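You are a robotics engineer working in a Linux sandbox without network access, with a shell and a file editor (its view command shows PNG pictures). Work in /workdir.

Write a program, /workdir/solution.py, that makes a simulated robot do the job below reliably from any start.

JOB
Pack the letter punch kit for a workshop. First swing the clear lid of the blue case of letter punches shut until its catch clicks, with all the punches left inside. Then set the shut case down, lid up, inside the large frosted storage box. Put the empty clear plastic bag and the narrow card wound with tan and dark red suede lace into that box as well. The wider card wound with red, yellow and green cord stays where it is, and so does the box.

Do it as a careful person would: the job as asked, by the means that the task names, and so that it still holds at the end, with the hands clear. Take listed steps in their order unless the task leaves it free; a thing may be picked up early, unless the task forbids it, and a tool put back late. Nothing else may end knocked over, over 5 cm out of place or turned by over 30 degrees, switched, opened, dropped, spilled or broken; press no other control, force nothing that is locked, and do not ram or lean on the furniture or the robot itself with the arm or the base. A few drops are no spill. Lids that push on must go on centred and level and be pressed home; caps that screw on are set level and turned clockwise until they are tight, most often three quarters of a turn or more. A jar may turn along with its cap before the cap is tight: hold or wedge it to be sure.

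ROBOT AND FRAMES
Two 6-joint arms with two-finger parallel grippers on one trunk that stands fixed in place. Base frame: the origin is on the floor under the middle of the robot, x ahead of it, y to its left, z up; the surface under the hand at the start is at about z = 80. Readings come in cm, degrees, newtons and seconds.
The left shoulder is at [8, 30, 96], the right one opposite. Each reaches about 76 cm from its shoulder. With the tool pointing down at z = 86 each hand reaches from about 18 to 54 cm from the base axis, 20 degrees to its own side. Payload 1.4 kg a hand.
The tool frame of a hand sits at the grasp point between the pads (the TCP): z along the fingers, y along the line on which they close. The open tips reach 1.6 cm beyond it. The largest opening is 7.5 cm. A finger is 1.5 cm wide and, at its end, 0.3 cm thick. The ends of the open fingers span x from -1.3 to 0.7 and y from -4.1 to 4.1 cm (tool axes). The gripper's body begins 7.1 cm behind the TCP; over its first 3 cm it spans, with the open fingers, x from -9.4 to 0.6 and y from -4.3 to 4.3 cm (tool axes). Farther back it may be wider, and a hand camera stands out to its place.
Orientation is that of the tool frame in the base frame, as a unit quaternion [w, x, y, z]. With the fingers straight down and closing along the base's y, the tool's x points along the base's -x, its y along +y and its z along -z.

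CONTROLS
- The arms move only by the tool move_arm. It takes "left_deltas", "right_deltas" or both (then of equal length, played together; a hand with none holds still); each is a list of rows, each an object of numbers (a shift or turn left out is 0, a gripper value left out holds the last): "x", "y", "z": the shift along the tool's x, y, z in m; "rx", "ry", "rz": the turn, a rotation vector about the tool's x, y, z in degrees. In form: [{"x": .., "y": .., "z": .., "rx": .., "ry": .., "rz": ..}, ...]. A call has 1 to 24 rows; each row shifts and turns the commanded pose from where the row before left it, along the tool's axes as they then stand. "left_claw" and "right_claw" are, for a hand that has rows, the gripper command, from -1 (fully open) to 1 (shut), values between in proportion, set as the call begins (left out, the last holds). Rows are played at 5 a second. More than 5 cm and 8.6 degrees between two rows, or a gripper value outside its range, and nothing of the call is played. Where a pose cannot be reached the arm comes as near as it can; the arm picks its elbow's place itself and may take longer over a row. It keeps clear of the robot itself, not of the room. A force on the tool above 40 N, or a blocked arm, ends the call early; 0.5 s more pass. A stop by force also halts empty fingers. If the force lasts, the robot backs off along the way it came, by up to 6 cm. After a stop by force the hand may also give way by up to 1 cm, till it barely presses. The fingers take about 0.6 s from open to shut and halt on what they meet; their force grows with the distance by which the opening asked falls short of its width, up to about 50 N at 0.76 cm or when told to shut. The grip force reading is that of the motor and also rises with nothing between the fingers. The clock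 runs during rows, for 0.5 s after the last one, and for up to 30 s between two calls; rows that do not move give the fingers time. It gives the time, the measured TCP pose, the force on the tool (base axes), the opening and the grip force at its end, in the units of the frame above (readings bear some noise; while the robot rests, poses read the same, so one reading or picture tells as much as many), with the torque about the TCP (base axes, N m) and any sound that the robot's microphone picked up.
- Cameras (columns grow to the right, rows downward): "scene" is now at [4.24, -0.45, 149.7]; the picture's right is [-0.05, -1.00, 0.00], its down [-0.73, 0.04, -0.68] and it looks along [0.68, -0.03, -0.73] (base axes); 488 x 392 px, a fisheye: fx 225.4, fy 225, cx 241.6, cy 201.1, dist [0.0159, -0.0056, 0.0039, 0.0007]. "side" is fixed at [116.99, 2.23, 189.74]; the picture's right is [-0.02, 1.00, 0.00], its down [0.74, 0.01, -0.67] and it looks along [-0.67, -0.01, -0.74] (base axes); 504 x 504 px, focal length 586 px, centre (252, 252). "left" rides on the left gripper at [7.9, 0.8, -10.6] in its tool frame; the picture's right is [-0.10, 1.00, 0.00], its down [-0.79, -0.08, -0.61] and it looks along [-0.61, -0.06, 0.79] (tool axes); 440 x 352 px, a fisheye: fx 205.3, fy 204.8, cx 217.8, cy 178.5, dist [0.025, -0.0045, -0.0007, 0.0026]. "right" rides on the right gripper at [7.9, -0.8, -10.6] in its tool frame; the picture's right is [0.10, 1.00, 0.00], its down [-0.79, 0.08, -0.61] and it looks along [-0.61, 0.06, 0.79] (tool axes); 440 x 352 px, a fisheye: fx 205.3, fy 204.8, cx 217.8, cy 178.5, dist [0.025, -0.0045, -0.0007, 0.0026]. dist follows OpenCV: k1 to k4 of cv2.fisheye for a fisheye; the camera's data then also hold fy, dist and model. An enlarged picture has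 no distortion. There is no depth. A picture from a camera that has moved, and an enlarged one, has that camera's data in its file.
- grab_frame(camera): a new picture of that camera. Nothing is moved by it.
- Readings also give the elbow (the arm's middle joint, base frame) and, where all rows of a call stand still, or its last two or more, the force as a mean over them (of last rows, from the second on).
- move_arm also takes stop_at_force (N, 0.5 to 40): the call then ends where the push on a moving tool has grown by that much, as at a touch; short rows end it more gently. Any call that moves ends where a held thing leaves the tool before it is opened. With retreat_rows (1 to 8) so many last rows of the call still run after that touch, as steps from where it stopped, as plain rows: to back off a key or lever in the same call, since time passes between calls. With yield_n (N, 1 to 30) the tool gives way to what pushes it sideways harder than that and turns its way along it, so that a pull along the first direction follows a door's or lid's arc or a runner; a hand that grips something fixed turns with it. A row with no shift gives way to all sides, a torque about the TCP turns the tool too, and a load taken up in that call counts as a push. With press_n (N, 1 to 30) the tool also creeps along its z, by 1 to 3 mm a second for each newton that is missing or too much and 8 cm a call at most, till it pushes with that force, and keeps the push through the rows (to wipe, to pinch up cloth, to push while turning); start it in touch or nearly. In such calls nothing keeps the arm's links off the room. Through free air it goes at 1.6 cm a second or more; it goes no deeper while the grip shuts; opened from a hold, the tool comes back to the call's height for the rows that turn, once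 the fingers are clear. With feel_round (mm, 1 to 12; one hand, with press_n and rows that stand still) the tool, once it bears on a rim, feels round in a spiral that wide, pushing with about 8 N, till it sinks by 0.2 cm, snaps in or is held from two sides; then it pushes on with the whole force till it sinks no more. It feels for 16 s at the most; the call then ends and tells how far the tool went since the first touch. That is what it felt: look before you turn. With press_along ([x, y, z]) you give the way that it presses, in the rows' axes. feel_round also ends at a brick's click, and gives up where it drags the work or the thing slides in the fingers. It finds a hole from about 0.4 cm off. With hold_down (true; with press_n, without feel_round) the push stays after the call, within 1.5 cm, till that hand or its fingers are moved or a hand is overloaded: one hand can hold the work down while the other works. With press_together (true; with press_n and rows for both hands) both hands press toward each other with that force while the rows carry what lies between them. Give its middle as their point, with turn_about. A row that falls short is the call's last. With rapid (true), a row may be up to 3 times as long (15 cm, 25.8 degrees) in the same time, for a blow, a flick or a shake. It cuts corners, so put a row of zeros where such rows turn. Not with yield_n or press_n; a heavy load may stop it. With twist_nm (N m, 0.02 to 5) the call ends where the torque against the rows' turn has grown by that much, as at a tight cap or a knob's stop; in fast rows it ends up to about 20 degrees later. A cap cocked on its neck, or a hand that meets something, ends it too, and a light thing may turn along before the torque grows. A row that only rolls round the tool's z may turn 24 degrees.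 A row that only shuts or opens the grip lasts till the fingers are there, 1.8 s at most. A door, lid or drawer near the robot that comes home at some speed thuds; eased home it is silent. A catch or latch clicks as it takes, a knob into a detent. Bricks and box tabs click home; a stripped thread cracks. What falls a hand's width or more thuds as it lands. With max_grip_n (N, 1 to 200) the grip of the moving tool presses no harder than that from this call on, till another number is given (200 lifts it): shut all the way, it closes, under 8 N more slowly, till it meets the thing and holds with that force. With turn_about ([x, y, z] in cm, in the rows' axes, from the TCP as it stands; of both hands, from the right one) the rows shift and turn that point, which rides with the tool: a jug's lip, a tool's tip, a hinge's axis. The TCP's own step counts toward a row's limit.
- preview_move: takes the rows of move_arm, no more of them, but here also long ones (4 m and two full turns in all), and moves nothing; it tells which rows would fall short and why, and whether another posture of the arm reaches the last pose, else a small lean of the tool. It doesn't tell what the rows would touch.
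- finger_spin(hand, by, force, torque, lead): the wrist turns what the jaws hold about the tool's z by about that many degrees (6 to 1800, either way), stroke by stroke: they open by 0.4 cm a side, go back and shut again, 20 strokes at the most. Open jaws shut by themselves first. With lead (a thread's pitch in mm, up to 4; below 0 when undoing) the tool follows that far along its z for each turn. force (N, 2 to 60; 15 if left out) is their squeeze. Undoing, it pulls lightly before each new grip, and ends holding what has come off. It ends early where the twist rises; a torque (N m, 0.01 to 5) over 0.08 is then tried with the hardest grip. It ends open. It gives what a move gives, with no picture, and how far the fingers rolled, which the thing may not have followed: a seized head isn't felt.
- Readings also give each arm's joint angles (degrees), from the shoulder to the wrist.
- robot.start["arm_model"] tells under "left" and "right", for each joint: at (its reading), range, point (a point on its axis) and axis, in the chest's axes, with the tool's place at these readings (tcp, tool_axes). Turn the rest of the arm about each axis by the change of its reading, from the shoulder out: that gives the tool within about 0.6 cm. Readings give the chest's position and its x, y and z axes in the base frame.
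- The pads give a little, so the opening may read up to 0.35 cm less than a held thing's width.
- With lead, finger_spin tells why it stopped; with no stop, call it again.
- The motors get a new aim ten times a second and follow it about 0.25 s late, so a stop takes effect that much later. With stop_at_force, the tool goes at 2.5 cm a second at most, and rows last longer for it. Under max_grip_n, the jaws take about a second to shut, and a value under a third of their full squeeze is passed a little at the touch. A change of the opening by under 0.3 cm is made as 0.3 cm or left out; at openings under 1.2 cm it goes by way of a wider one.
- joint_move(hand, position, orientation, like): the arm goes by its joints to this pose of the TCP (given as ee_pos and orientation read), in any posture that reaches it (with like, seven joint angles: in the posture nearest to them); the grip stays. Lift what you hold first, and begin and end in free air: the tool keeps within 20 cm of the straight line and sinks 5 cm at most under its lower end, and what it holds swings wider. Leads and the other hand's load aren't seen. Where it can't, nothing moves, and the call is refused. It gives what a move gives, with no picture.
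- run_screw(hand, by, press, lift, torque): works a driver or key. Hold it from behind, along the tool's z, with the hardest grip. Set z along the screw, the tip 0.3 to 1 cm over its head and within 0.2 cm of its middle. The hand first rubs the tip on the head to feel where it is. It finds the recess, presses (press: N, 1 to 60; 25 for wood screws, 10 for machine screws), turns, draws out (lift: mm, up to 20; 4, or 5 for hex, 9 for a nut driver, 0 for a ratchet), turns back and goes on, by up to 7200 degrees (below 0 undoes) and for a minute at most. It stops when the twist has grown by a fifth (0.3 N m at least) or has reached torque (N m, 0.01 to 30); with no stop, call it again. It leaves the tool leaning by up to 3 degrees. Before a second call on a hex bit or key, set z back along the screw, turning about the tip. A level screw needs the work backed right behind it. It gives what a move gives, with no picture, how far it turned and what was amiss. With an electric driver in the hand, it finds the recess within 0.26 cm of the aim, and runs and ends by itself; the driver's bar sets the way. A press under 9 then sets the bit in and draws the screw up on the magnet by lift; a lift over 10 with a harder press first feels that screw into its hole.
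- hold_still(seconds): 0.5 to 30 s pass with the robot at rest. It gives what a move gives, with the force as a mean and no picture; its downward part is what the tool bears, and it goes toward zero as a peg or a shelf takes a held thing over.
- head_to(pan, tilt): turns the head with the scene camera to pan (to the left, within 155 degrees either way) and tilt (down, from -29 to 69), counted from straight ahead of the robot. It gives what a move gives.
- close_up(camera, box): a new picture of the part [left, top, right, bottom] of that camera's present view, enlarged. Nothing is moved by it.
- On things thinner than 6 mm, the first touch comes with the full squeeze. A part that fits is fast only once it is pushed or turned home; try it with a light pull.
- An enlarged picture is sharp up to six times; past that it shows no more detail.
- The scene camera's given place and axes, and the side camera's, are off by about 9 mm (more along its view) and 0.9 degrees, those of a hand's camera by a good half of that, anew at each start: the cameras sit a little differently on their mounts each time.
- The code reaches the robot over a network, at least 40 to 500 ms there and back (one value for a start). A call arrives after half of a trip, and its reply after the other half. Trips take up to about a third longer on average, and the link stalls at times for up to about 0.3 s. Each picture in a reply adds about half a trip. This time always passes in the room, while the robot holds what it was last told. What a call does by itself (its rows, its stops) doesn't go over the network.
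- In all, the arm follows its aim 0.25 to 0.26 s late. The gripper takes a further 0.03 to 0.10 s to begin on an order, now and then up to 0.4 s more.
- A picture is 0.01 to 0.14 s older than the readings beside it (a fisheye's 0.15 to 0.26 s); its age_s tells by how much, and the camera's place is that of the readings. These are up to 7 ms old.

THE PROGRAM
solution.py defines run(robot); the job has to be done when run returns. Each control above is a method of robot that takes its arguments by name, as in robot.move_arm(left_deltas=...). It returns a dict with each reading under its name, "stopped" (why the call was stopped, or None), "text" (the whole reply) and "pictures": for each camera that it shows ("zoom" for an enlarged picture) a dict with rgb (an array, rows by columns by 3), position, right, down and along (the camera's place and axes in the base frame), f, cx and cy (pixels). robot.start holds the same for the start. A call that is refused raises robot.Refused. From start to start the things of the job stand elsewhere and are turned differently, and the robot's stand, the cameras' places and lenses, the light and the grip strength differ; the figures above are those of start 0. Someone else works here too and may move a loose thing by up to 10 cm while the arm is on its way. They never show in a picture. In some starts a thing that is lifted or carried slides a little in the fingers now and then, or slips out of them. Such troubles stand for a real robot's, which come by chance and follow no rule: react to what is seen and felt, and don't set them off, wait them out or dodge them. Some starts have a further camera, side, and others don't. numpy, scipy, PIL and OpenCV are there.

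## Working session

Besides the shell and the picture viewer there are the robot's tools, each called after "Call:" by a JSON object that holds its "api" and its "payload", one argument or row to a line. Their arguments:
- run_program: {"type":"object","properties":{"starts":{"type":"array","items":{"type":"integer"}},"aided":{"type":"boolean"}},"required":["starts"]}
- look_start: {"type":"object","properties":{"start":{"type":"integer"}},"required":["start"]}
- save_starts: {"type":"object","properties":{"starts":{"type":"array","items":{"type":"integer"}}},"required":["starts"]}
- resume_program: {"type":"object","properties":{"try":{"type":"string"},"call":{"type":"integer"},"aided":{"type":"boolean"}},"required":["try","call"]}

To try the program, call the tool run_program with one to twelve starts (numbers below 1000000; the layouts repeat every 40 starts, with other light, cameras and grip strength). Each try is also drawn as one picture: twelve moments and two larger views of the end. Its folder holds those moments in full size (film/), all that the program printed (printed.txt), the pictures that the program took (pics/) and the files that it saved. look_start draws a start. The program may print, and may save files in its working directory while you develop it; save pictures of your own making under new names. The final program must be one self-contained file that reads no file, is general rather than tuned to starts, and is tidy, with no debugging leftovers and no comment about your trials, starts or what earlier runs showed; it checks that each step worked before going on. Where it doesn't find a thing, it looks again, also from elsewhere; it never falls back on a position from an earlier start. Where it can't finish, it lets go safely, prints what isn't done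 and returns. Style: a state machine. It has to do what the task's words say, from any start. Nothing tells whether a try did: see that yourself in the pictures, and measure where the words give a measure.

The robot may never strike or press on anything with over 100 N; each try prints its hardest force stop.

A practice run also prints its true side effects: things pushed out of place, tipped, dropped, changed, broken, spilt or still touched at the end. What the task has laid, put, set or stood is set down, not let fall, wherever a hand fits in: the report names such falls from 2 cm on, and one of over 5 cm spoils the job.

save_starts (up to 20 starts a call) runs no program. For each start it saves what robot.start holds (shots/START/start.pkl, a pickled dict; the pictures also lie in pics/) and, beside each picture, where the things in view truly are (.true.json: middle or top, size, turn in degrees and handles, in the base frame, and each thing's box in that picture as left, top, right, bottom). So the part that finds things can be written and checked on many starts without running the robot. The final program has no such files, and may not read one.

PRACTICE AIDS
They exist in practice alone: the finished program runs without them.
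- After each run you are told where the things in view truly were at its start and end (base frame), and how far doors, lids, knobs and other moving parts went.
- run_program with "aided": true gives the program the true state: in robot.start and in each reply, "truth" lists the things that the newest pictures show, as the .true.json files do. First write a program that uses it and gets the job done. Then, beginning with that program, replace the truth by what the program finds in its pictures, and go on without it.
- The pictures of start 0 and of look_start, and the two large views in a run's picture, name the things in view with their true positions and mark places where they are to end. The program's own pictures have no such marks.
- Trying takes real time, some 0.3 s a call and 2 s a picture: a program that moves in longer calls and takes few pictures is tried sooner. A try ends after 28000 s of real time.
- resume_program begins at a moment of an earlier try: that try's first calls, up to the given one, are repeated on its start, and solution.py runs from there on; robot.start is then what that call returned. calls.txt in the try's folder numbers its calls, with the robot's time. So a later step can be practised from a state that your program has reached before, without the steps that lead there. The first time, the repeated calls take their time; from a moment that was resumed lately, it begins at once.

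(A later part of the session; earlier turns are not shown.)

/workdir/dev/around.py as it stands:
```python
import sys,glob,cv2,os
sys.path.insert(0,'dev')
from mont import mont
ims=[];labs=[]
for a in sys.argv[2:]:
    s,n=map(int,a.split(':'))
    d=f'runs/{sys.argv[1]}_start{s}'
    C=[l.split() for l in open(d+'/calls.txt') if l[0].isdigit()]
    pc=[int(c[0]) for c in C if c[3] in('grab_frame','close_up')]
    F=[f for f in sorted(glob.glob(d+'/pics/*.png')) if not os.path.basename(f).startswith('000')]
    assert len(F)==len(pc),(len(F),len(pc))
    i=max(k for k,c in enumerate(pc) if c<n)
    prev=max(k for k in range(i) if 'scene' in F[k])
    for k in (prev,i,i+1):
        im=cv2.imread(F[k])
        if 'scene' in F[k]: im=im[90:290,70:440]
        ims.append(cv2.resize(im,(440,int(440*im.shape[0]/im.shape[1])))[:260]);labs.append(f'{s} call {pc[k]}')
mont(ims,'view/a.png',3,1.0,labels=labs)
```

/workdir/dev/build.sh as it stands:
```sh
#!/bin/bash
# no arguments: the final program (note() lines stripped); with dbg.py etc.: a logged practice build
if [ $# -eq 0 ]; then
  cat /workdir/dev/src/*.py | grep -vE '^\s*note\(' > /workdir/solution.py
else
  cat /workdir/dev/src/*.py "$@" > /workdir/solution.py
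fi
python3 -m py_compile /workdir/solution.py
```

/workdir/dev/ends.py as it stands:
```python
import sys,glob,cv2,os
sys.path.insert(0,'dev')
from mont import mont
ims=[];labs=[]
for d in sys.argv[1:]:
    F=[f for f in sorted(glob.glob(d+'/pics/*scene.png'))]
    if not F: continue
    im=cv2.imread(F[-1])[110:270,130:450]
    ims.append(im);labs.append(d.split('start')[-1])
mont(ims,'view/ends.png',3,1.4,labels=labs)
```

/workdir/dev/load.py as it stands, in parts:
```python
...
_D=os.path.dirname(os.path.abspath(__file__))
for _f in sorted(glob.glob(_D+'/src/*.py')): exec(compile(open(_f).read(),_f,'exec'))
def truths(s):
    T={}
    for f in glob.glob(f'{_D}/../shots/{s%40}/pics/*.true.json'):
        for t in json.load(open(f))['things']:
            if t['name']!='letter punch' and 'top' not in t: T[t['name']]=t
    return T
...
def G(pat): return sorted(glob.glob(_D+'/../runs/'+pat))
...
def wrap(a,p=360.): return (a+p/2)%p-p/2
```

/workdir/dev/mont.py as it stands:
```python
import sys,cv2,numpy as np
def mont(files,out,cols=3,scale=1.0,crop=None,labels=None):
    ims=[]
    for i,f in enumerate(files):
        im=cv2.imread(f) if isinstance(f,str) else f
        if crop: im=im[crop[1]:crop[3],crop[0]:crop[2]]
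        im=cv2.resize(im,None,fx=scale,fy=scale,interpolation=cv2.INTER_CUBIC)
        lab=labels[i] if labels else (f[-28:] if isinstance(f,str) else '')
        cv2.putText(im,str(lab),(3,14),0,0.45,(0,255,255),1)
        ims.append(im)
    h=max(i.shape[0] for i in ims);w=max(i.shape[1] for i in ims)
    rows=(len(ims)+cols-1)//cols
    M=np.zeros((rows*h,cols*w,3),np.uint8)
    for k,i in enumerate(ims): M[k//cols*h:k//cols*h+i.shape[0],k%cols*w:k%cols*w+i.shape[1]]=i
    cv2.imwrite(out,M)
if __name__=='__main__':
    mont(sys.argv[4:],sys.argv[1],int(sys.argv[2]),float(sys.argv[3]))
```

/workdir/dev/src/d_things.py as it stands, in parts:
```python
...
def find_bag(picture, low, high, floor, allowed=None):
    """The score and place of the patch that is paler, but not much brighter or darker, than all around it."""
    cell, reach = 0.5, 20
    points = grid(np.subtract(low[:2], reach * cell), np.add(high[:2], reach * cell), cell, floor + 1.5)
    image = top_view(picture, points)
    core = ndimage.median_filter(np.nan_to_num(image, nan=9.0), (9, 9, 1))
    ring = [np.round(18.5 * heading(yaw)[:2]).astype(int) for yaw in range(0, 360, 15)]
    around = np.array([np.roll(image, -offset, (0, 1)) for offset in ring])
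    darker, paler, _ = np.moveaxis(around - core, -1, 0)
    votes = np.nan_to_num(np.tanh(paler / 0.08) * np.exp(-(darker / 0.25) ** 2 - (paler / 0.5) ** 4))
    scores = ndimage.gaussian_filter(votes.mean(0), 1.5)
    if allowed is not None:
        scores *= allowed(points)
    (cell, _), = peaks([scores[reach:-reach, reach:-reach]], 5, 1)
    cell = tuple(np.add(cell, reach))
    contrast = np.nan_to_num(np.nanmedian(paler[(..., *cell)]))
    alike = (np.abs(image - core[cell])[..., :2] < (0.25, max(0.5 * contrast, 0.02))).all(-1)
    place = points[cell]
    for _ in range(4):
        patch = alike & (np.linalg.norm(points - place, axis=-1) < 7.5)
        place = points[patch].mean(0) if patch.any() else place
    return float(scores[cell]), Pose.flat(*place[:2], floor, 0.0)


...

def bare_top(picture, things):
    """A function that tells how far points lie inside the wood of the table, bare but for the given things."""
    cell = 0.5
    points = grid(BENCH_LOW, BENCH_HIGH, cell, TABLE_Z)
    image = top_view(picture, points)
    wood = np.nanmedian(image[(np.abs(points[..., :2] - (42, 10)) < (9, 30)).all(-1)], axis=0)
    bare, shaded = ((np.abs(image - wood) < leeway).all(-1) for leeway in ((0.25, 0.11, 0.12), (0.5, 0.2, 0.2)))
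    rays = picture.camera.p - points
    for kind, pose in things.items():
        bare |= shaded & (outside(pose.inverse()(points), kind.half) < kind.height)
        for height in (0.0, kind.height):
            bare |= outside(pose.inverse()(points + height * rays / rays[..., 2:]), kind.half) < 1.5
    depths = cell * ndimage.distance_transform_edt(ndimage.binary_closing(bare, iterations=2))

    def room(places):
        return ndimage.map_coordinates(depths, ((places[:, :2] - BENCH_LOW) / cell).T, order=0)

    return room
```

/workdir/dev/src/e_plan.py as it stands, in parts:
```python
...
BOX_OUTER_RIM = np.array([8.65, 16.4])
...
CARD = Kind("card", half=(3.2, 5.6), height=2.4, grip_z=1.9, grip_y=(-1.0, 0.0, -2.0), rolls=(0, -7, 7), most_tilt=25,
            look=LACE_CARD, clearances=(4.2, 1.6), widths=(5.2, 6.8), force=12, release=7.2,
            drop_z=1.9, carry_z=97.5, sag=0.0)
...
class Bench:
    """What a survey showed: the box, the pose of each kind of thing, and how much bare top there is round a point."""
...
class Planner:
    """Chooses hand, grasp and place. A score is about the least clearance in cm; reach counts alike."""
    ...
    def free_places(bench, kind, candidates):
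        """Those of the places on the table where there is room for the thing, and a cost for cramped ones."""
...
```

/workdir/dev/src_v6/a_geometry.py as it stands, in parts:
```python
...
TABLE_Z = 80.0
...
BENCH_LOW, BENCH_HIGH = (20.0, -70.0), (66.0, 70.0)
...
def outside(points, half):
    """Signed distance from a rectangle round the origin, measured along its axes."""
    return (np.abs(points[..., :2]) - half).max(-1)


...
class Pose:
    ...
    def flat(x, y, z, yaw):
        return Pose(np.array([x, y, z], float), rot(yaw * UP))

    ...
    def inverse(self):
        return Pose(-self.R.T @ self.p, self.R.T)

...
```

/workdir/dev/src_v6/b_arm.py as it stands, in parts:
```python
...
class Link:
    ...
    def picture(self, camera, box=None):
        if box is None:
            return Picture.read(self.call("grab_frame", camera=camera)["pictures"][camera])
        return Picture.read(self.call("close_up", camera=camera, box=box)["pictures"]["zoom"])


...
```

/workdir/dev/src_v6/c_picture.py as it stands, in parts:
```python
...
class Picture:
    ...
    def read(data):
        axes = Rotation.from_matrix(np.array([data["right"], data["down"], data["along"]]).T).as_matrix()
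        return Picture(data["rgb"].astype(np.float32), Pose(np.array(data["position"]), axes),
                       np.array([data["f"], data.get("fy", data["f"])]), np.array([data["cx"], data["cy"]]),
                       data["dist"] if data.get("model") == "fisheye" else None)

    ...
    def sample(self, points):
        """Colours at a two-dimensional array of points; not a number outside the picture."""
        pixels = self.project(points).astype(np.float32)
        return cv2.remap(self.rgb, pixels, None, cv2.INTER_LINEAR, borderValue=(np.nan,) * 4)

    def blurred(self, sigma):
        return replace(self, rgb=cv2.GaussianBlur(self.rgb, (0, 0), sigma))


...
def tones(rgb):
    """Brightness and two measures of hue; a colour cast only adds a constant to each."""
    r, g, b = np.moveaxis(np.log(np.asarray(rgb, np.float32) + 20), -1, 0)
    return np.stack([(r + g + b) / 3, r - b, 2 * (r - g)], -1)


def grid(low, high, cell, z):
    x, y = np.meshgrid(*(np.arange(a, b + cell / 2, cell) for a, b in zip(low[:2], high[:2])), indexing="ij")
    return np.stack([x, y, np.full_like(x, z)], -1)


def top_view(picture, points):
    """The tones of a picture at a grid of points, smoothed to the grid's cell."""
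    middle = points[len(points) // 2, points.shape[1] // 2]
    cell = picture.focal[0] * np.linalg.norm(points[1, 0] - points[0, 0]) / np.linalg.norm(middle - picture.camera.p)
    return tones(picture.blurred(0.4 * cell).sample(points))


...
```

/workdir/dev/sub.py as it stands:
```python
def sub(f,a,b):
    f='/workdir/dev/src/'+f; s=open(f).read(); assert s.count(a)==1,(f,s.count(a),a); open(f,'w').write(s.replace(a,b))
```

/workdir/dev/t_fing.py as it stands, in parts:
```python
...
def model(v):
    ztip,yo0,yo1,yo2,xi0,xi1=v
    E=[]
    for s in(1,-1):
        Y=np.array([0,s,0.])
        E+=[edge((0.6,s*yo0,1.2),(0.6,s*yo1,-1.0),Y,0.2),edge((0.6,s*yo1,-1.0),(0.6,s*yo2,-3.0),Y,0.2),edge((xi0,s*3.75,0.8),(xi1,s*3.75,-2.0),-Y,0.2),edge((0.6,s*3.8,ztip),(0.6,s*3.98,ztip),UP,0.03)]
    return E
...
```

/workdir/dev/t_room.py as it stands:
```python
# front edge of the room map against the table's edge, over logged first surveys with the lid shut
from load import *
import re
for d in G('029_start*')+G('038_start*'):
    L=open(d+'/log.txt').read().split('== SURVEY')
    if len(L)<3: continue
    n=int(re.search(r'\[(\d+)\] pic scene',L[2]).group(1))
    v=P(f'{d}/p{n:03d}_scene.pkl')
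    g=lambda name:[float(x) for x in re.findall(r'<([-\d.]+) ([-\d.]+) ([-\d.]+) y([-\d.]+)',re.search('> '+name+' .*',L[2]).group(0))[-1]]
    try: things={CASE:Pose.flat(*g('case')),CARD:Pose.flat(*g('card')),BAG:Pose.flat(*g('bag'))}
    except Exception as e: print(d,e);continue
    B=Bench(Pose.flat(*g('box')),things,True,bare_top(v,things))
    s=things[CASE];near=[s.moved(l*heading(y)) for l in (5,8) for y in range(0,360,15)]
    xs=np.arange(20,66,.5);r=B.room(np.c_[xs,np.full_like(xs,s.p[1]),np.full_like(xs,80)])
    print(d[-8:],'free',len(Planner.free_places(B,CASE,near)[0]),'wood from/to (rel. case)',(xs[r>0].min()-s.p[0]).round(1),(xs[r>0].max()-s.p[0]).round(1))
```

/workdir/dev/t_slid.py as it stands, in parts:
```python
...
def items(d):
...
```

```bash
cd /workdir/dev; cat > t_room2.py <<'E'
from load import *
import sys,re
from multiprocessing import Pool
def PJ(f):
    d=json.load(open(f[:-4]+'.json'));d['rgb']=cv2.imread(f)[:,:,::-1].copy();return Picture.read(d)
old_bare_top=bare_top
def new_bare_top(picture, things):
    cell = 0.5
    points = grid(BENCH_LOW, BENCH_HIGH, cell, TABLE_Z)
    colours = picture.blurred(0.6).sample(points)
    wood = np.nanmedian(colours[(np.abs(points[..., :2] - (42, 10)) < (9, 30)).all(-1)], axis=0)
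    gain = (colours[..., 2:] + 20) / (wood[2] + 20)
    lit = np.minimum(gain * (wood + 20) - 20, 255)
    miss = tones(np.where(wood > 250, np.minimum(colours, lit), colours)) - tones(lit)
    miss[..., :1] = np.log(gain)
    bare, shaded = ((np.abs(miss) < leeway).all(-1) for leeway in ((0.25, 0.11, 0.12), (0.5, 0.2, 0.2)))
    depths = cell * ndimage.distance_transform_edt(ndimage.binary_closing(bare, iterations=2))
    def room(places):
        return ndimage.map_coordinates(depths, ((places[:, :2] - BENCH_LOW) / cell).T, order=0)
    return room
def lastscene():
    out={}
    for d in G('*_start*'):
        F=sorted(glob.glob(d+'/pics/*_scene.png'))
        if len(F)<4 or 'packed' not in open(d+'/printed.txt').read() and not d.endswith('279'): continue
        j=json.load(open(F[-1][:-4]+'.json'))
        if abs(j['along'][2]+0.866)>0.02 or abs(j['along'][1])>.03: continue
        out[int(d.split('start')[-1])]=F[-1]
    return out
pts=grid(BENCH_LOW,BENCH_HIGH,0.5,TABLE_Z)
def one(a):
    s,f,k=a
    v=PJ(f);v.rgb=np.minimum(v.rgb*k,255);T=truths(s);b=T['frosted storage box'];cx,cy=T['letter punch case']['centre'][:2]
    box=Pose.flat(*b['centre'][:2],80,wrap(b['yaw']+90,180));o=[]
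    for fn in (old_bare_top,new_bare_top):
        B=Bench(box,{},True,fn(v,{}))
        r=B.room(pts.reshape(-1,3)).reshape(pts.shape[:2])
        mid=(np.abs(pts[...,1]-10)<25)&(outside(box.inverse()(pts),BOX_OUTER_RIM)>2.5)
        xs=pts[...,0][(r>2)&mid]
        pl,c=Planner.free_places(B,CARD,[Pose.flat(*p,y) for p in grid((28,-21),(52,21),3.,80).reshape(-1,3) for y in (0,45,90,135)])
        o.append((len(pl),int((c==0).sum()),round(xs.min()-cx,1) if len(xs) else None,round(xs.max()-cx,1) if len(xs) else None))
    red=np.nanmedian(v.sample(pts)[(np.abs(pts[..., :2] - (42, 10)) < (9, 30)).all(-1)], axis=0)
    return s,o,red.round()
if __name__=='__main__':
    L=lastscene();print(len(L))
    for k in map(float,sys.argv[1:]):
        R=Pool(8).map(one,[(s,f,k) for s,f in L.items()])
        print('gain',k)
        for i,name in enumerate(('old','new')):
            n=np.array([r[1][i][0] for r in R]);print(name,'places pct',np.percentile(n,[0,1,5,25,50,100]),'uncramped',np.percentile([r[1][i][1] for r in R],[0,1,5,25,50]))
            print('  front',np.percentile([r[1][i][2] for r in R if r[1][i][2] is not None],[0,5,50,95,100]),'back',np.percentile([r[1][i][3] for r in R if r[1][i][2] is not None],[0,5,50,95,100]))
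            for r in sorted(R,key=lambda r:r[1][i][1])[:6]: print('   ',*r)
E
nproc; python3 t_room2.py 1.0 1.15
```

```text
2
215
gain 1.0
old places pct [  5.    81.14  92.7  126.5  144.   277.  ] uncramped [ 0.  38.  45.7 69.5 82. ]
  front [-19.3 -12.3 -10.8  -9.3  -8.3] back [ 8.7 10.2 12.7 19.2 20.7]
    279 [(5, 0, np.float64(-9.3), np.float64(13.2)), (134, 66, np.float64(-9.3), np.float64(13.7))] [254. 216. 155.]
    281 [(92, 37, np.float64(-10.3), np.float64(11.7)), (92, 37, np.float64(-9.8), np.float64(11.7))] [233. 190. 130.]
    63 [(85, 38, np.float64(-11.8), np.float64(11.7)), (86, 37, np.float64(-11.8), np.float64(11.2))] [154. 124.  82.]
    133 [(82, 38, np.float64(-11.8), np.float64(10.2)), (82, 38, np.float64(-11.8), np.float64(9.7))] [175. 141.  99.]
    213 [(87, 38, np.float64(-11.8), np.float64(10.7)), (87, 38, np.float64(-11.8), np.float64(10.2))] [235. 188. 131.]
    132 [(98, 40, np.float64(-12.3), np.float64(10.2)), (138, 74, np.float64(-12.3), np.float64(10.7))] [254. 221. 158.]
new places pct [ 79.    82.56  96.1  125.   144.   278.  ] uncramped [37. 38. 48. 70. 82.]
  front [-13.8 -12.3 -10.8  -9.3  -8.3] back [ 9.2 10.2 12.7 19.2 20.7]
    63 [(85, 38, np.float64(-11.8), np.float64(11.7)), (86, 37, np.float64(-11.8), np.float64(11.2))] [154. 124.  82.]
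    281 [(92, 37, np.float64(-10.3), np.float64(11.7)), (92, 37, np.float64(-9.8), np.float64(11.7))] [233. 190. 130.]
    133 [(82, 38, np.float64(-11.8), np.float64(10.2)), (82, 38, np.float64(-11.8), np.float64(9.7))] [175. 141.  99.]
    213 [(87, 38, np.float64(-11.8), np.float64(10.7)), (87, 38, np.float64(-11.8), np.float64(10.2))] [235. 188. 131.]
    223 [(89, 43, np.float64(-11.8), np.float64(11.2)), (89, 40, np.float64(-11.8), np.float64(11.7))] [238. 198. 141.]
    253 [(93, 42, np.float64(-9.8), np.float64(13.7)), (98, 42, np.float64(-9.8), np.float64(13.7))] [176. 139.  90.]
gain 1.15
old places pct [  0.   19.5  65.9 116.5 138.  277. ] uncramped [ 0.   1.7 16.  62.  77. ]
  front [-19.3 -12.3 -10.8  -9.3  -8.3] back [ 8.7  10.2  12.7  18.85 20.7 ]
    181 [(0, 0, np.float64(-10.8), np.float64(13.2)), (143, 74, np.float64(-10.8), np.float64(13.2))] [255. 223. 148.]
    219 [(2, 0, np.float64(-9.8), np.float64(13.2)), (168, 83, np.float64(-9.8), np.float64(13.2))] [255. 204. 142.]
    127 [(16, 1, np.float64(-9.8), np.float64(13.2)), (116, 57, np.float64(-9.8), np.float64(15.7))] [255. 232. 165.]
    241 [(57, 6, np.float64(-11.3), np.float64(11.2)), (117, 57, np.float64(-11.3), np.float64(11.2))] [255. 201. 136.]
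    259 [(61, 8, np.float64(-11.3), np.float64(11.7)), (182, 94, np.float64(-11.3), np.float64(11.7))] [255. 209. 143.]
    227 [(41, 9, np.float64(-10.3), np.float64(13.2)), (178, 92, np.float64(-10.3), np.float64(13.2))] [254. 207. 144.]
new places pct [ 79.    82.56  95.4  125.   144.   277.  ] uncramped [37.   38.42 48.   69.5  82.  ]
  front [-13.8 -12.3 -10.8  -9.3  -8.3] back [ 9.2  10.55 12.7  19.35 20.7 ]
    63 [(85, 38, np.float64(-11.8), np.float64(11.7)), (86, 37, np.float64(-11.8), np.float64(11.2))] [177. 143.  95.]
    133 [(82, 38, np.float64(-11.8), np.float64(10.2)), (82, 38, np.float64(-11.8), np.float64(9.7))] [201. 163. 114.]
    213 [(44, 14, np.float64(-11.8), np.float64(10.7)), (87, 38, np.float64(-11.8), np.float64(10.7))] [255. 216. 150.]
    223 [(50, 16, np.float64(-11.8), np.float64(11.2)), (89, 41, np.float64(-11.8), np.float64(20.7))] [255. 228. 163.]
    253 [(91, 37, np.float64(-9.8), np.float64(13.7)), (96, 42, np.float64(-9.8), np.float64(13.7))] [202. 159. 104.]
    281 [(58, 17, np.float64(-10.3), np.float64(12.2)), (92, 43, np.float64(-9.8), np.float64(12.2))] [255. 218. 149.]
```

```bash
cd /workdir/dev; cat > t_room3.py <<'E'
from t_room2 import *
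L=lastscene();o=[];lab=[]
for a in sys.argv[1:]:
    s,k=a.split(':');v=PJ(L[int(s)]);v.rgb=np.minimum(v.rgb*float(k),255)
    r=new_bare_top(v,{})(pts.reshape(-1,3)).reshape(pts.shape[:2])
    o+=[np.nan_to_num(v.sample(pts))[::-1,::-1,::-1].astype(np.uint8),cv2.cvtColor(np.clip(r*20+(r>0)*40+(r>2)*60,0,255).astype(np.uint8)[::-1,::-1],8)];lab+=[a,'']
mont([np.ascontiguousarray(x) for x in o],'../view/a.png',2,1.8,labels=lab)
E
python3 t_room3.py 279:1 279:1.15 223:1.15 132:1.15 127:1.3 63:1
```

```text
(no output)
```

View /workdir/view/a.png

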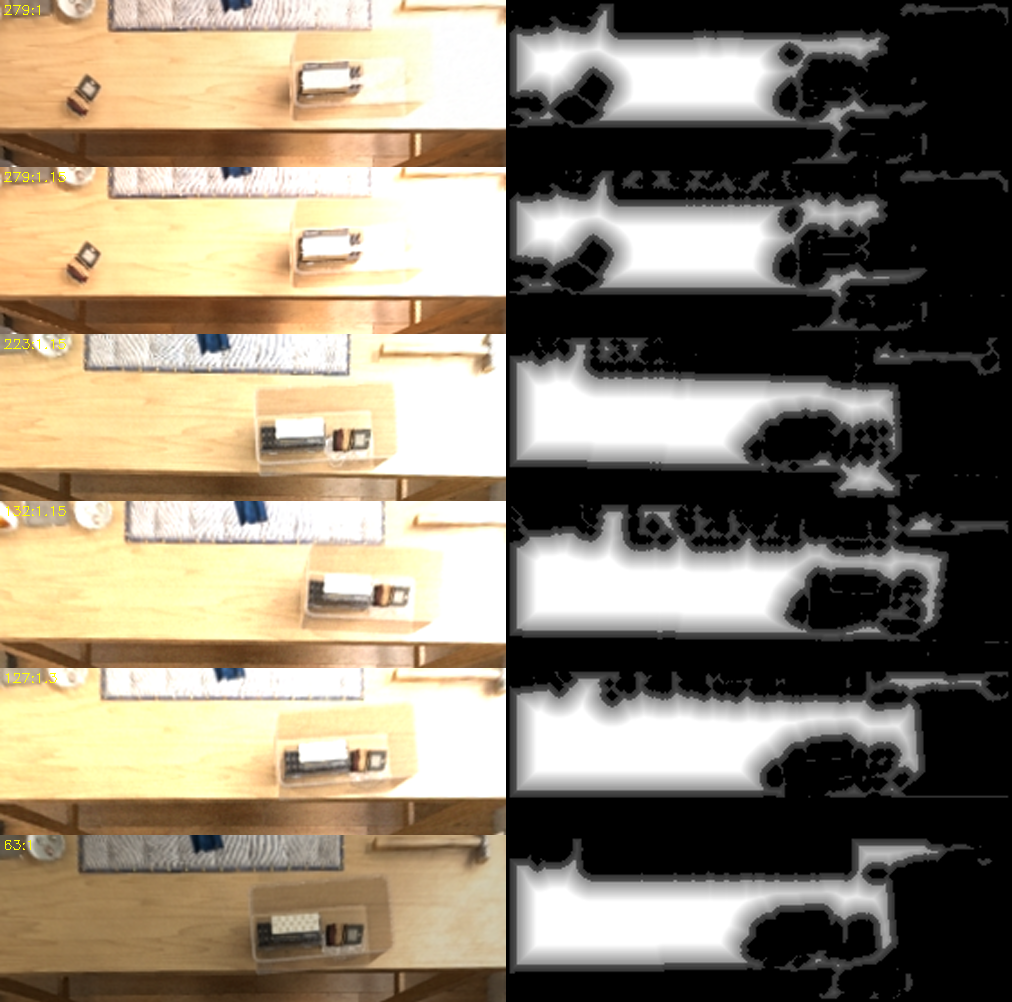

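```bash
cd /workdir/dev; cp -r src src_v7; cat > ed10.py <<'E'
from sub import sub
import glob
f=[x.split('/')[-1] for x in glob.glob('src/*.py') if 'def bare_top' in open(x).read()][0];print(f)
sub(f,'''def bare_top(picture, things):
''','''def unlike(colours, model):
    """How colours differ from a model in brightness and hue, allowing for channels that strong light has clipped."""
    gain = (colours[..., 2:] + 20) / (model[2] + 20)
    lit = np.minimum(gain * (model + 20) - 20, 255)
    hues = tones(np.where(model > 250, np.minimum(colours, lit), colours)) - tones(lit)
    return np.abs(np.concatenate([np.log(gain), hues[..., 1:]], -1))


def bare_top(picture, things):
''')
sub(f,'''    image = top_view(picture, points)
    wood = np.nanmedian(image[(np.abs(points[..., :2] - (42, 10)) < (9, 30)).all(-1)], axis=0)
    bare, shaded = ((np.abs(image - wood) < leeway).all(-1) for leeway in ((0.25, 0.11, 0.12), (0.5, 0.2, 0.2)))
''','''    colours = picture.blurred(0.6).sample(points)
    wood = np.nanmedian(colours[(np.abs(points[..., :2] - (42, 10)) < (9, 30)).all(-1)], axis=0)
    bare, shaded = ((unlike(colours, wood) < leeway).all(-1) for leeway in ((0.25, 0.11, 0.12), (0.5, 0.2, 0.2)))
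''')
E
python3 ed10.py; python3 t_279.py 2>&1 | tail -3; python3 t_room.py; cat t_expo.py
```

```text
d_things.py
40 [255. 204. 144.] [-0.04  0.08  0.12] 9.5
45 [170. 149. 129.] [-0.32 -0.19 -0.05] 9.5
750 False ('plan', 'card', np.float64(-0.3333333333333333), np.float64(0.9671935978384696))
start137 free 6 wood from/to (rel. case) -13.2 12.8
start153 free 23 wood from/to (rel. case) -13.1 13.4
start173 free 11 wood from/to (rel. case) -13.7 13.8
start183 free 6 wood from/to (rel. case) -13.1 13.9
start188 free 24 wood from/to (rel. case) -13.3 13.2
start189 free 28 wood from/to (rel. case) -13.1 13.4
start191 free 6 wood from/to (rel. case) -13.4 13.2
start193 free 25 wood from/to (rel. case) -12.9 13.6
start199 free 12 wood from/to (rel. case) -13.5 13.5
start200 free 9 wood from/to (rel. case) -13.6 13.4
start201 free 3 wood from/to (rel. case) -12.8 13.2
start202 free 21 wood from/to (rel. case) -13.3 13.2
start217 free 9 wood from/to (rel. case) -13.4 13.1
start221 free 18 wood from/to (rel. case) -13.1 13.4
start223 free 3 wood from/to (rel. case) -12.8 13.6
start238 free 15 wood from/to (rel. case) -14.3 13.2
from load import *
out=[]
for d in G('0[12][0-9]_start*'):
    fs=sorted(glob.glob(d+'/p*_scene.pkl'))
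    if not fs or int(d.split('runs/')[-1][:3])<15: continue
    p=P(fs[0]);c=np.nanmedian(p.sample(grid((36,-10),(50,40),1.0,80.0)).reshape(-1,3),0)
    hs=[]
    for s in ('left','right'):
        f=[f for f in sorted(glob.glob(d+f'/p*_{s}.pkl'))][2:3]
        if f: q=P(f[0]);hs.append(np.percentile(q.rgb[60:200,120:320].reshape(-1,3),60,axis=0).round())
    out.append((c[2],d.split('/')[-1],c.round(),hs))
out.sort(key=lambda o:o[0])
for o in out[:3]+out[-8:]: print(*o[1:])
print(len(out), sorted(int(h[2]) for o in out for h in o[3])[-8:])
```

```bash
cd /workdir; python3 dev/ends.py runs/046_*; python3 dev/around.py 046 284:234 285:287; for s in 280 281 282 287; do awk '{print $4}' runs/046_start$s/calls.txt | sort | uniq -c | tr '\n' ' '; echo; done; cp view/a.png view/b.png
```

```text
     67 close_up      22 grab_frame       1 head_to      43 hold_still     220 move_arm 
     61 close_up      22 grab_frame       1 head_to      35 hold_still     204 move_arm 
     56 close_up      20 grab_frame       1 head_to      36 hold_still     192 move_arm 
     65 close_up      22 grab_frame       1 head_to      42 hold_still     216 move_arm 
```

View /workdir/view/ends.png

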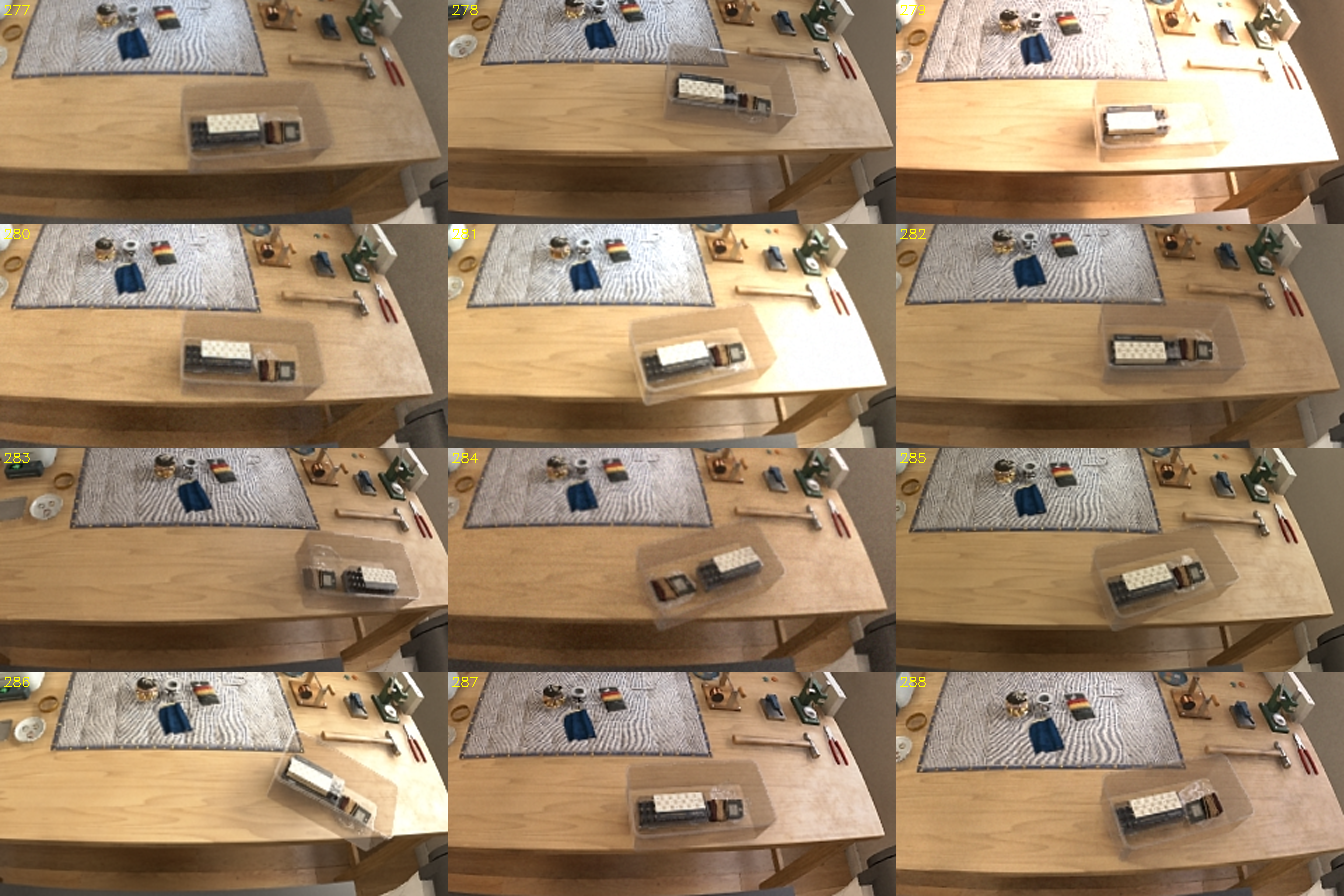

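View /workdir/view/b.png

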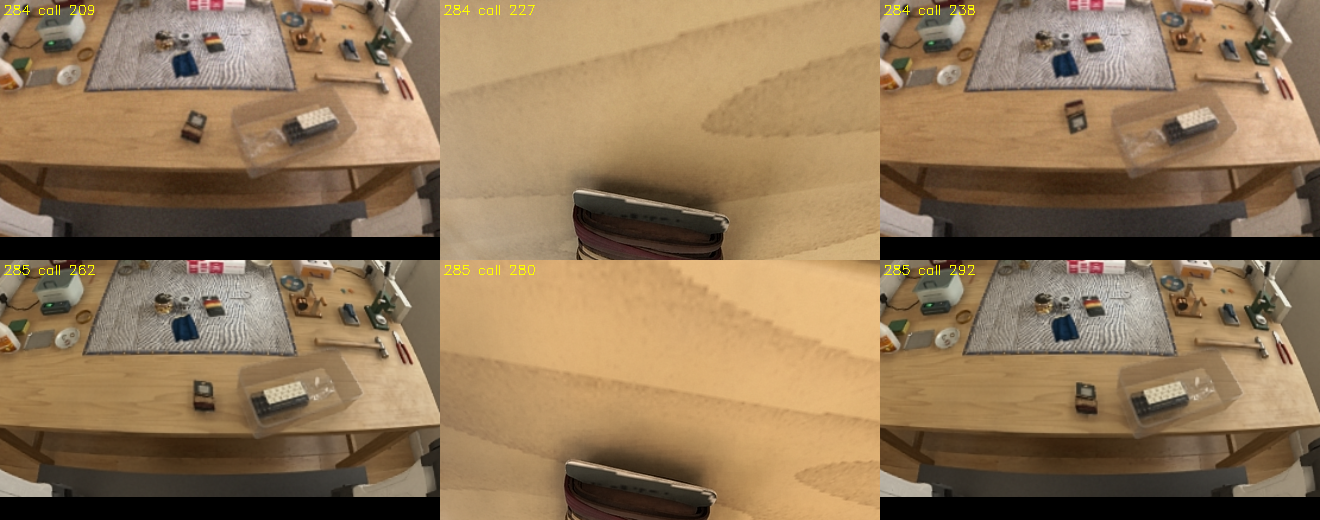

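```bash
cd /workdir; grep -n "left the tool" runs/0{2,3,4}*/log.txt | cut -c1-170
```

```text
runs/020_start101/log.txt:116:[86] t=172.7 right rows=13 p=[47.3, 5.75, 95.56] lag=[0. 0. 0.] [0. 0. 0.] F=[-0.6, -0.3, 0.9] w=0.0 g=38.6 stopped in row 11 (right hand): 
runs/020_start102/log.txt:101:[74] t=153.4 right rows=15 p=[42.36, -14.76, 91.94] lag=[0. 0. 0.] [0. 0. 0.] F=[-0.5, -0.9, -0.5] w=0.0 g=43.1 stopped in row 7 (right hand
runs/020_start103/log.txt:459:[315] t=656.1 right rows=15 p=[35.53, 9.46, 89.85] lag=[0. 0. 0.] [0. 0. 0.] F=[-1.4, -1.1, -2.9] w=3.92 g=0.1 stopped in row 7 (right hand)
runs/020_start104/log.txt:286:[198] t=419.1 left rows=18 p=[40.82, 6.84, 97.43] lag=[0. 0. 0.] [0. 0. 0.] F=[-4.3, 4.1, -3.6] w=3.02 g=0.1 stopped in row 15 (left hand): 
runs/020_start111/log.txt:96:[70] t=134.9 right rows=13 p=[37.16, 4.32, 90.62] lag=[0. 0. 0.] [0. 0. 0.] F=[0.7, 0.1, 0.9] w=0.0 g=43.3 stopped in row 8 (right hand): the
runs/020_start111/log.txt:395:[266] t=523.6 right rows=13 p=[33.08, 7.17, 92.36] lag=[0. 0. 0.] [0. 0. 0.] F=[-3.4, -6.3, -2.6] w=4.58 g=0.0 stopped in row 10 (right hand
runs/020_start92/log.txt:119:[87] t=164.7 right rows=13 p=[42.37, 0.04, 99.03] lag=[0. 0. 0.] [0. 0. 0.] F=[-1.0, -1.1, 0.6] w=0.0 g=27.3 stopped in row 13 (right hand): 
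runs/021_start112/log.txt:450:[307] t=584.6 right rows=14 p=[44.43, -38.34, 85.65] lag=[0. 0. 0.] [0. 0. 0.] F=[0.4, 1.1, -0.6] w=3.36 g=0.1 stopped in row 14 (right hand
runs/021_start121/log.txt:193:[138] t=227.5 right rows=14 p=[40.83, 6.34, 91.0] lag=[0. 0. 0.] [0. 0. 0.] F=[2.0, 3.7, 0.9] w=0.0 g=41.3 stopped in row 7 (right hand): th
runs/021_start122/log.txt:105:[77] t=139.2 right rows=13 p=[42.99, 5.48, 97.64] lag=[0. 0. 0.] [0. 0. 0.] F=[-3.4, -2.3, -2.2] w=0.0 g=39.3 stopped in row 12 (right hand)
runs/022_start117/log.txt:414:[281] t=506.7 right rows=12 p=[39.32, 6.16, 94.11] lag=[0. 0. 0.] [0. 0. 0.] F=[-5.1, -6.9, -2.2] w=4.63 g=0.0 stopped in row 10 (right hand
runs/022_start123/log.txt:225:[157] t=310.0 left rows=13 p=[49.4, 23.28, 90.1] lag=[0. 0. 0.] [0. 0. 0.] F=[-1.9, 0.2, -0.3] w=2.73 g=0.1 stopped in row 6 (left hand): th
runs/022_start123/log.txt:269:[184] t=367.8 left rows=13 p=[48.44, 23.64, 85.58] lag=[0. 0. 0.] [0. 0. 0.] F=[2.8, 0.7, 0.4] w=2.76 g=0.1 stopped in row 3 (left hand): th
runs/023_start127/log.txt:181:[131] t=264.1 right rows=15 p=[42.18, 6.52, 93.54] lag=[0. 0. 0.] [0. 0. 0.] F=[0.5, 1.2, 0.4] w=0.0 g=39.2 stopped in row 9 (right hand): t
runs/023_start133/log.txt:176:[126] t=245.2 right rows=14 p=[38.43, 7.97, 97.69] lag=[0. 0. 0.] [0. 0. 0.] F=[-4.0, -5.6, -4.6] w=0.0 g=44.9 stopped in row 13 (right hand
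runs/023_start141/log.txt:119:[88] t=164.0 right rows=13 p=[47.14, 5.7, 99.01] lag=[0. 0. 0.] [0. 0. 0.] F=[0.0, 0.6, 0.9] w=0.0 g=38.5 stopped in row 13 (right hand): th
runs/023_start141/log.txt:197:[141] t=253.9 right rows=14 p=[45.97, 5.5, 93.14] lag=[0. 0. 0.] [0. 0. 0.] F=[1.4, 0.9, 0.4] w=0.0 g=36.5 stopped in row 10 (right hand): t
runs/024_start135/log.txt:227:[157] t=296.4 left rows=13 p=[36.49, 36.02, 89.71] lag=[0. 0. 0.] [0. 0. 0.] F=[1.6, 0.8, 0.6] w=3.33 g=0.1 stopped in row 7 (left hand): th
runs/024_start149/log.txt:285:[193] t=376.6 left rows=12 p=[35.48, 45.65, 90.03] lag=[0. 0. 0.] [0. 0. 0.] F=[0.7, 1.3, -3.0] w=4.57 g=0.0 stopped in row 6 (left hand): t
runs/025_start158/log.txt:435:[295] t=524.5 left rows=14 p=[42.58, 37.87, 92.42] lag=[0. 0. 0.] [0. 0. 0.] F=[0.0, -0.3, -0.5] w=3.74 g=0.1 stopped in row 10 (left hand):
runs/026_start158/log.txt:194:[139] t=227.2 right rows=15 p=[42.78, 2.8, 91.92] lag=[0. 0. 0.] [0. 0. 0.] F=[-0.9, -0.1, 0.2] w=0.0 g=45.7 stopped in row 8 (right hand): 
runs/026_start170/log.txt:99:[71] t=129.5 right rows=14 p=[47.3, -1.39, 99.24] lag=[0. 0. 0.] [0. 0. 0.] F=[0.1, -0.2, -0.5] w=0.0 g=40.7 stopped in row 14 (right hand): 
runs/027_start175/log.txt:99:[71] t=130.4 right rows=14 p=[37.73, -0.95, 96.02] lag=[0. 0. 0.] [0. 0. 0.] F=[0.5, -0.4, -0.7] w=0.0 g=41.3 stopped in row 12 (right hand):
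runs/027_start176/log.txt:419:[287] t=586.2 right rows=14 p=[39.0, 3.43, 93.9] lag=[0. 0. 0.] [0. 0. 0.] F=[-2.1, -1.7, -0.3] w=3.21 g=0.0 stopped in row 10 (right hand):
runs/027_start177/log.txt:118:[85] t=169.1 left rows=14 p=[47.47, 1.23, 99.71] lag=[0. 0. 0.] [0. 0. 0.] F=[1.8, -0.8, 0.5] w=0.0 g=38.9 stopped in row 14 (left hand): th
runs/027_start177/log.txt:363:[248] t=516.0 left rows=14 p=[45.42, 1.27, 98.38] lag=[0. 0. 0.] [0. 0. 0.] F=[-2.4, 2.8, -1.3] w=3.67 g=0.0 stopped in row 13 (left hand): 
runs/027_start179/log.txt:123:[89] t=167.4 right rows=15 p=[42.25, 5.79, 92.43] lag=[0. 0. 0.] [0. 0. 0.] F=[-0.2, 1.5, -2.4] w=0.0 g=45.6 stopped in row 8 (right hand): 
runs/027_start182/log.txt:103:[74] t=139.8 right rows=15 p=[42.33, -14.78, 93.5] lag=[0. 0. 0.] [0. 0. 0.] F=[-0.4, -0.6, 0.7] w=0.0 g=43.6 stopped in row 9 (right hand):
runs/027_start182/log.txt:374:[257] t=483.4 left rows=13 p=[46.01, 21.42, 91.95] lag=[0. 0. 0.] [0. 0. 0.] F=[-1.9, 0.9, 0.1] w=3.96 g=0.1 stopped in row 8 (left hand): t
runs/029_start137/log.txt:178:[128] t=237.3 right rows=15 p=[46.54, -5.87, 92.45] lag=[0. 0. 0.] [0. 0. 0.] F=[2.0, 1.2, 1.7] w=0.0 g=38.1 stopped in row 9 (right hand): 
runs/029_start201/log.txt:182:[130] t=229.5 right rows=14 p=[42.92, 5.12, 99.8] lag=[0. 0. 0.] [0. 0. 0.] F=[4.1, 5.1, 3.2] w=0.0 g=40.6 stopped in row 14 (right hand): t
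runs/038_start238/log.txt:393:[275] t=607.8 left rows=14 p=[45.3, 38.09, 92.7] lag=[0. 0. 0.] [0. 0. 0.] F=[-4.3, -1.3, -0.9] w=3.62 g=0.0 stopped in row 10 (left hand): 
runs/039_start223/log.txt:533:[369] t=671.3 right rows=14 p=[35.68, 10.18, 96.31] lag=[0. 0. 0.] [0. 0. 0.] F=[-3.3, -4.5, -1.8] w=3.0 g=0.1 stopped in row 13 (right hand
runs/042_start242/log.txt:379:[261] t=517.9 right rows=15 p=[37.27, 2.6, 91.08] lag=[0. 0. 0.] [0. 0. 0.] F=[-0.7, -0.6, -3.0] w=4.33 g=0.0 stopped in row 8 (right hand):
runs/042_start258/log.txt:234:[162] t=354.8 left rows=13 p=[46.31, 36.73, 93.58] lag=[0. 0. 0.] [0. 0. 0.] F=[-0.1, -0.3, -0.9] w=3.73 g=0.1 stopped in row 9 (left hand):
runs/044_start253/log.txt:173:[122] t=239.2 right rows=14 p=[38.56, 6.7, 98.94] lag=[0. 0. 0.] [0. 0. 0.] F=[-0.3, -0.4, -0.6] w=0.0 g=42.2 stopped in row 14 (right hand)
runs/044_start253/log.txt:477:[321] t=649.3 right rows=13 p=[33.18, 4.65, 89.77] lag=[0. 0. 0.] [0. 0. 0.] F=[-0.1, 0.2, 0.5] w=4.24 g=0.1 stopped in row 7 (right hand): 
runs/044_start253/log.txt:524:[350] t=711.9 right rows=12 p=[33.52, 4.27, 90.48] lag=[0. 0. 0.] [0. 0. 0.] F=[-1.7, -3.4, -1.5] w=3.35 g=0.1 stopped in row 7 (right hand)
```

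```bash
cd /workdir/dev; ./build.sh dbg.py
```

```text
(no output)
```

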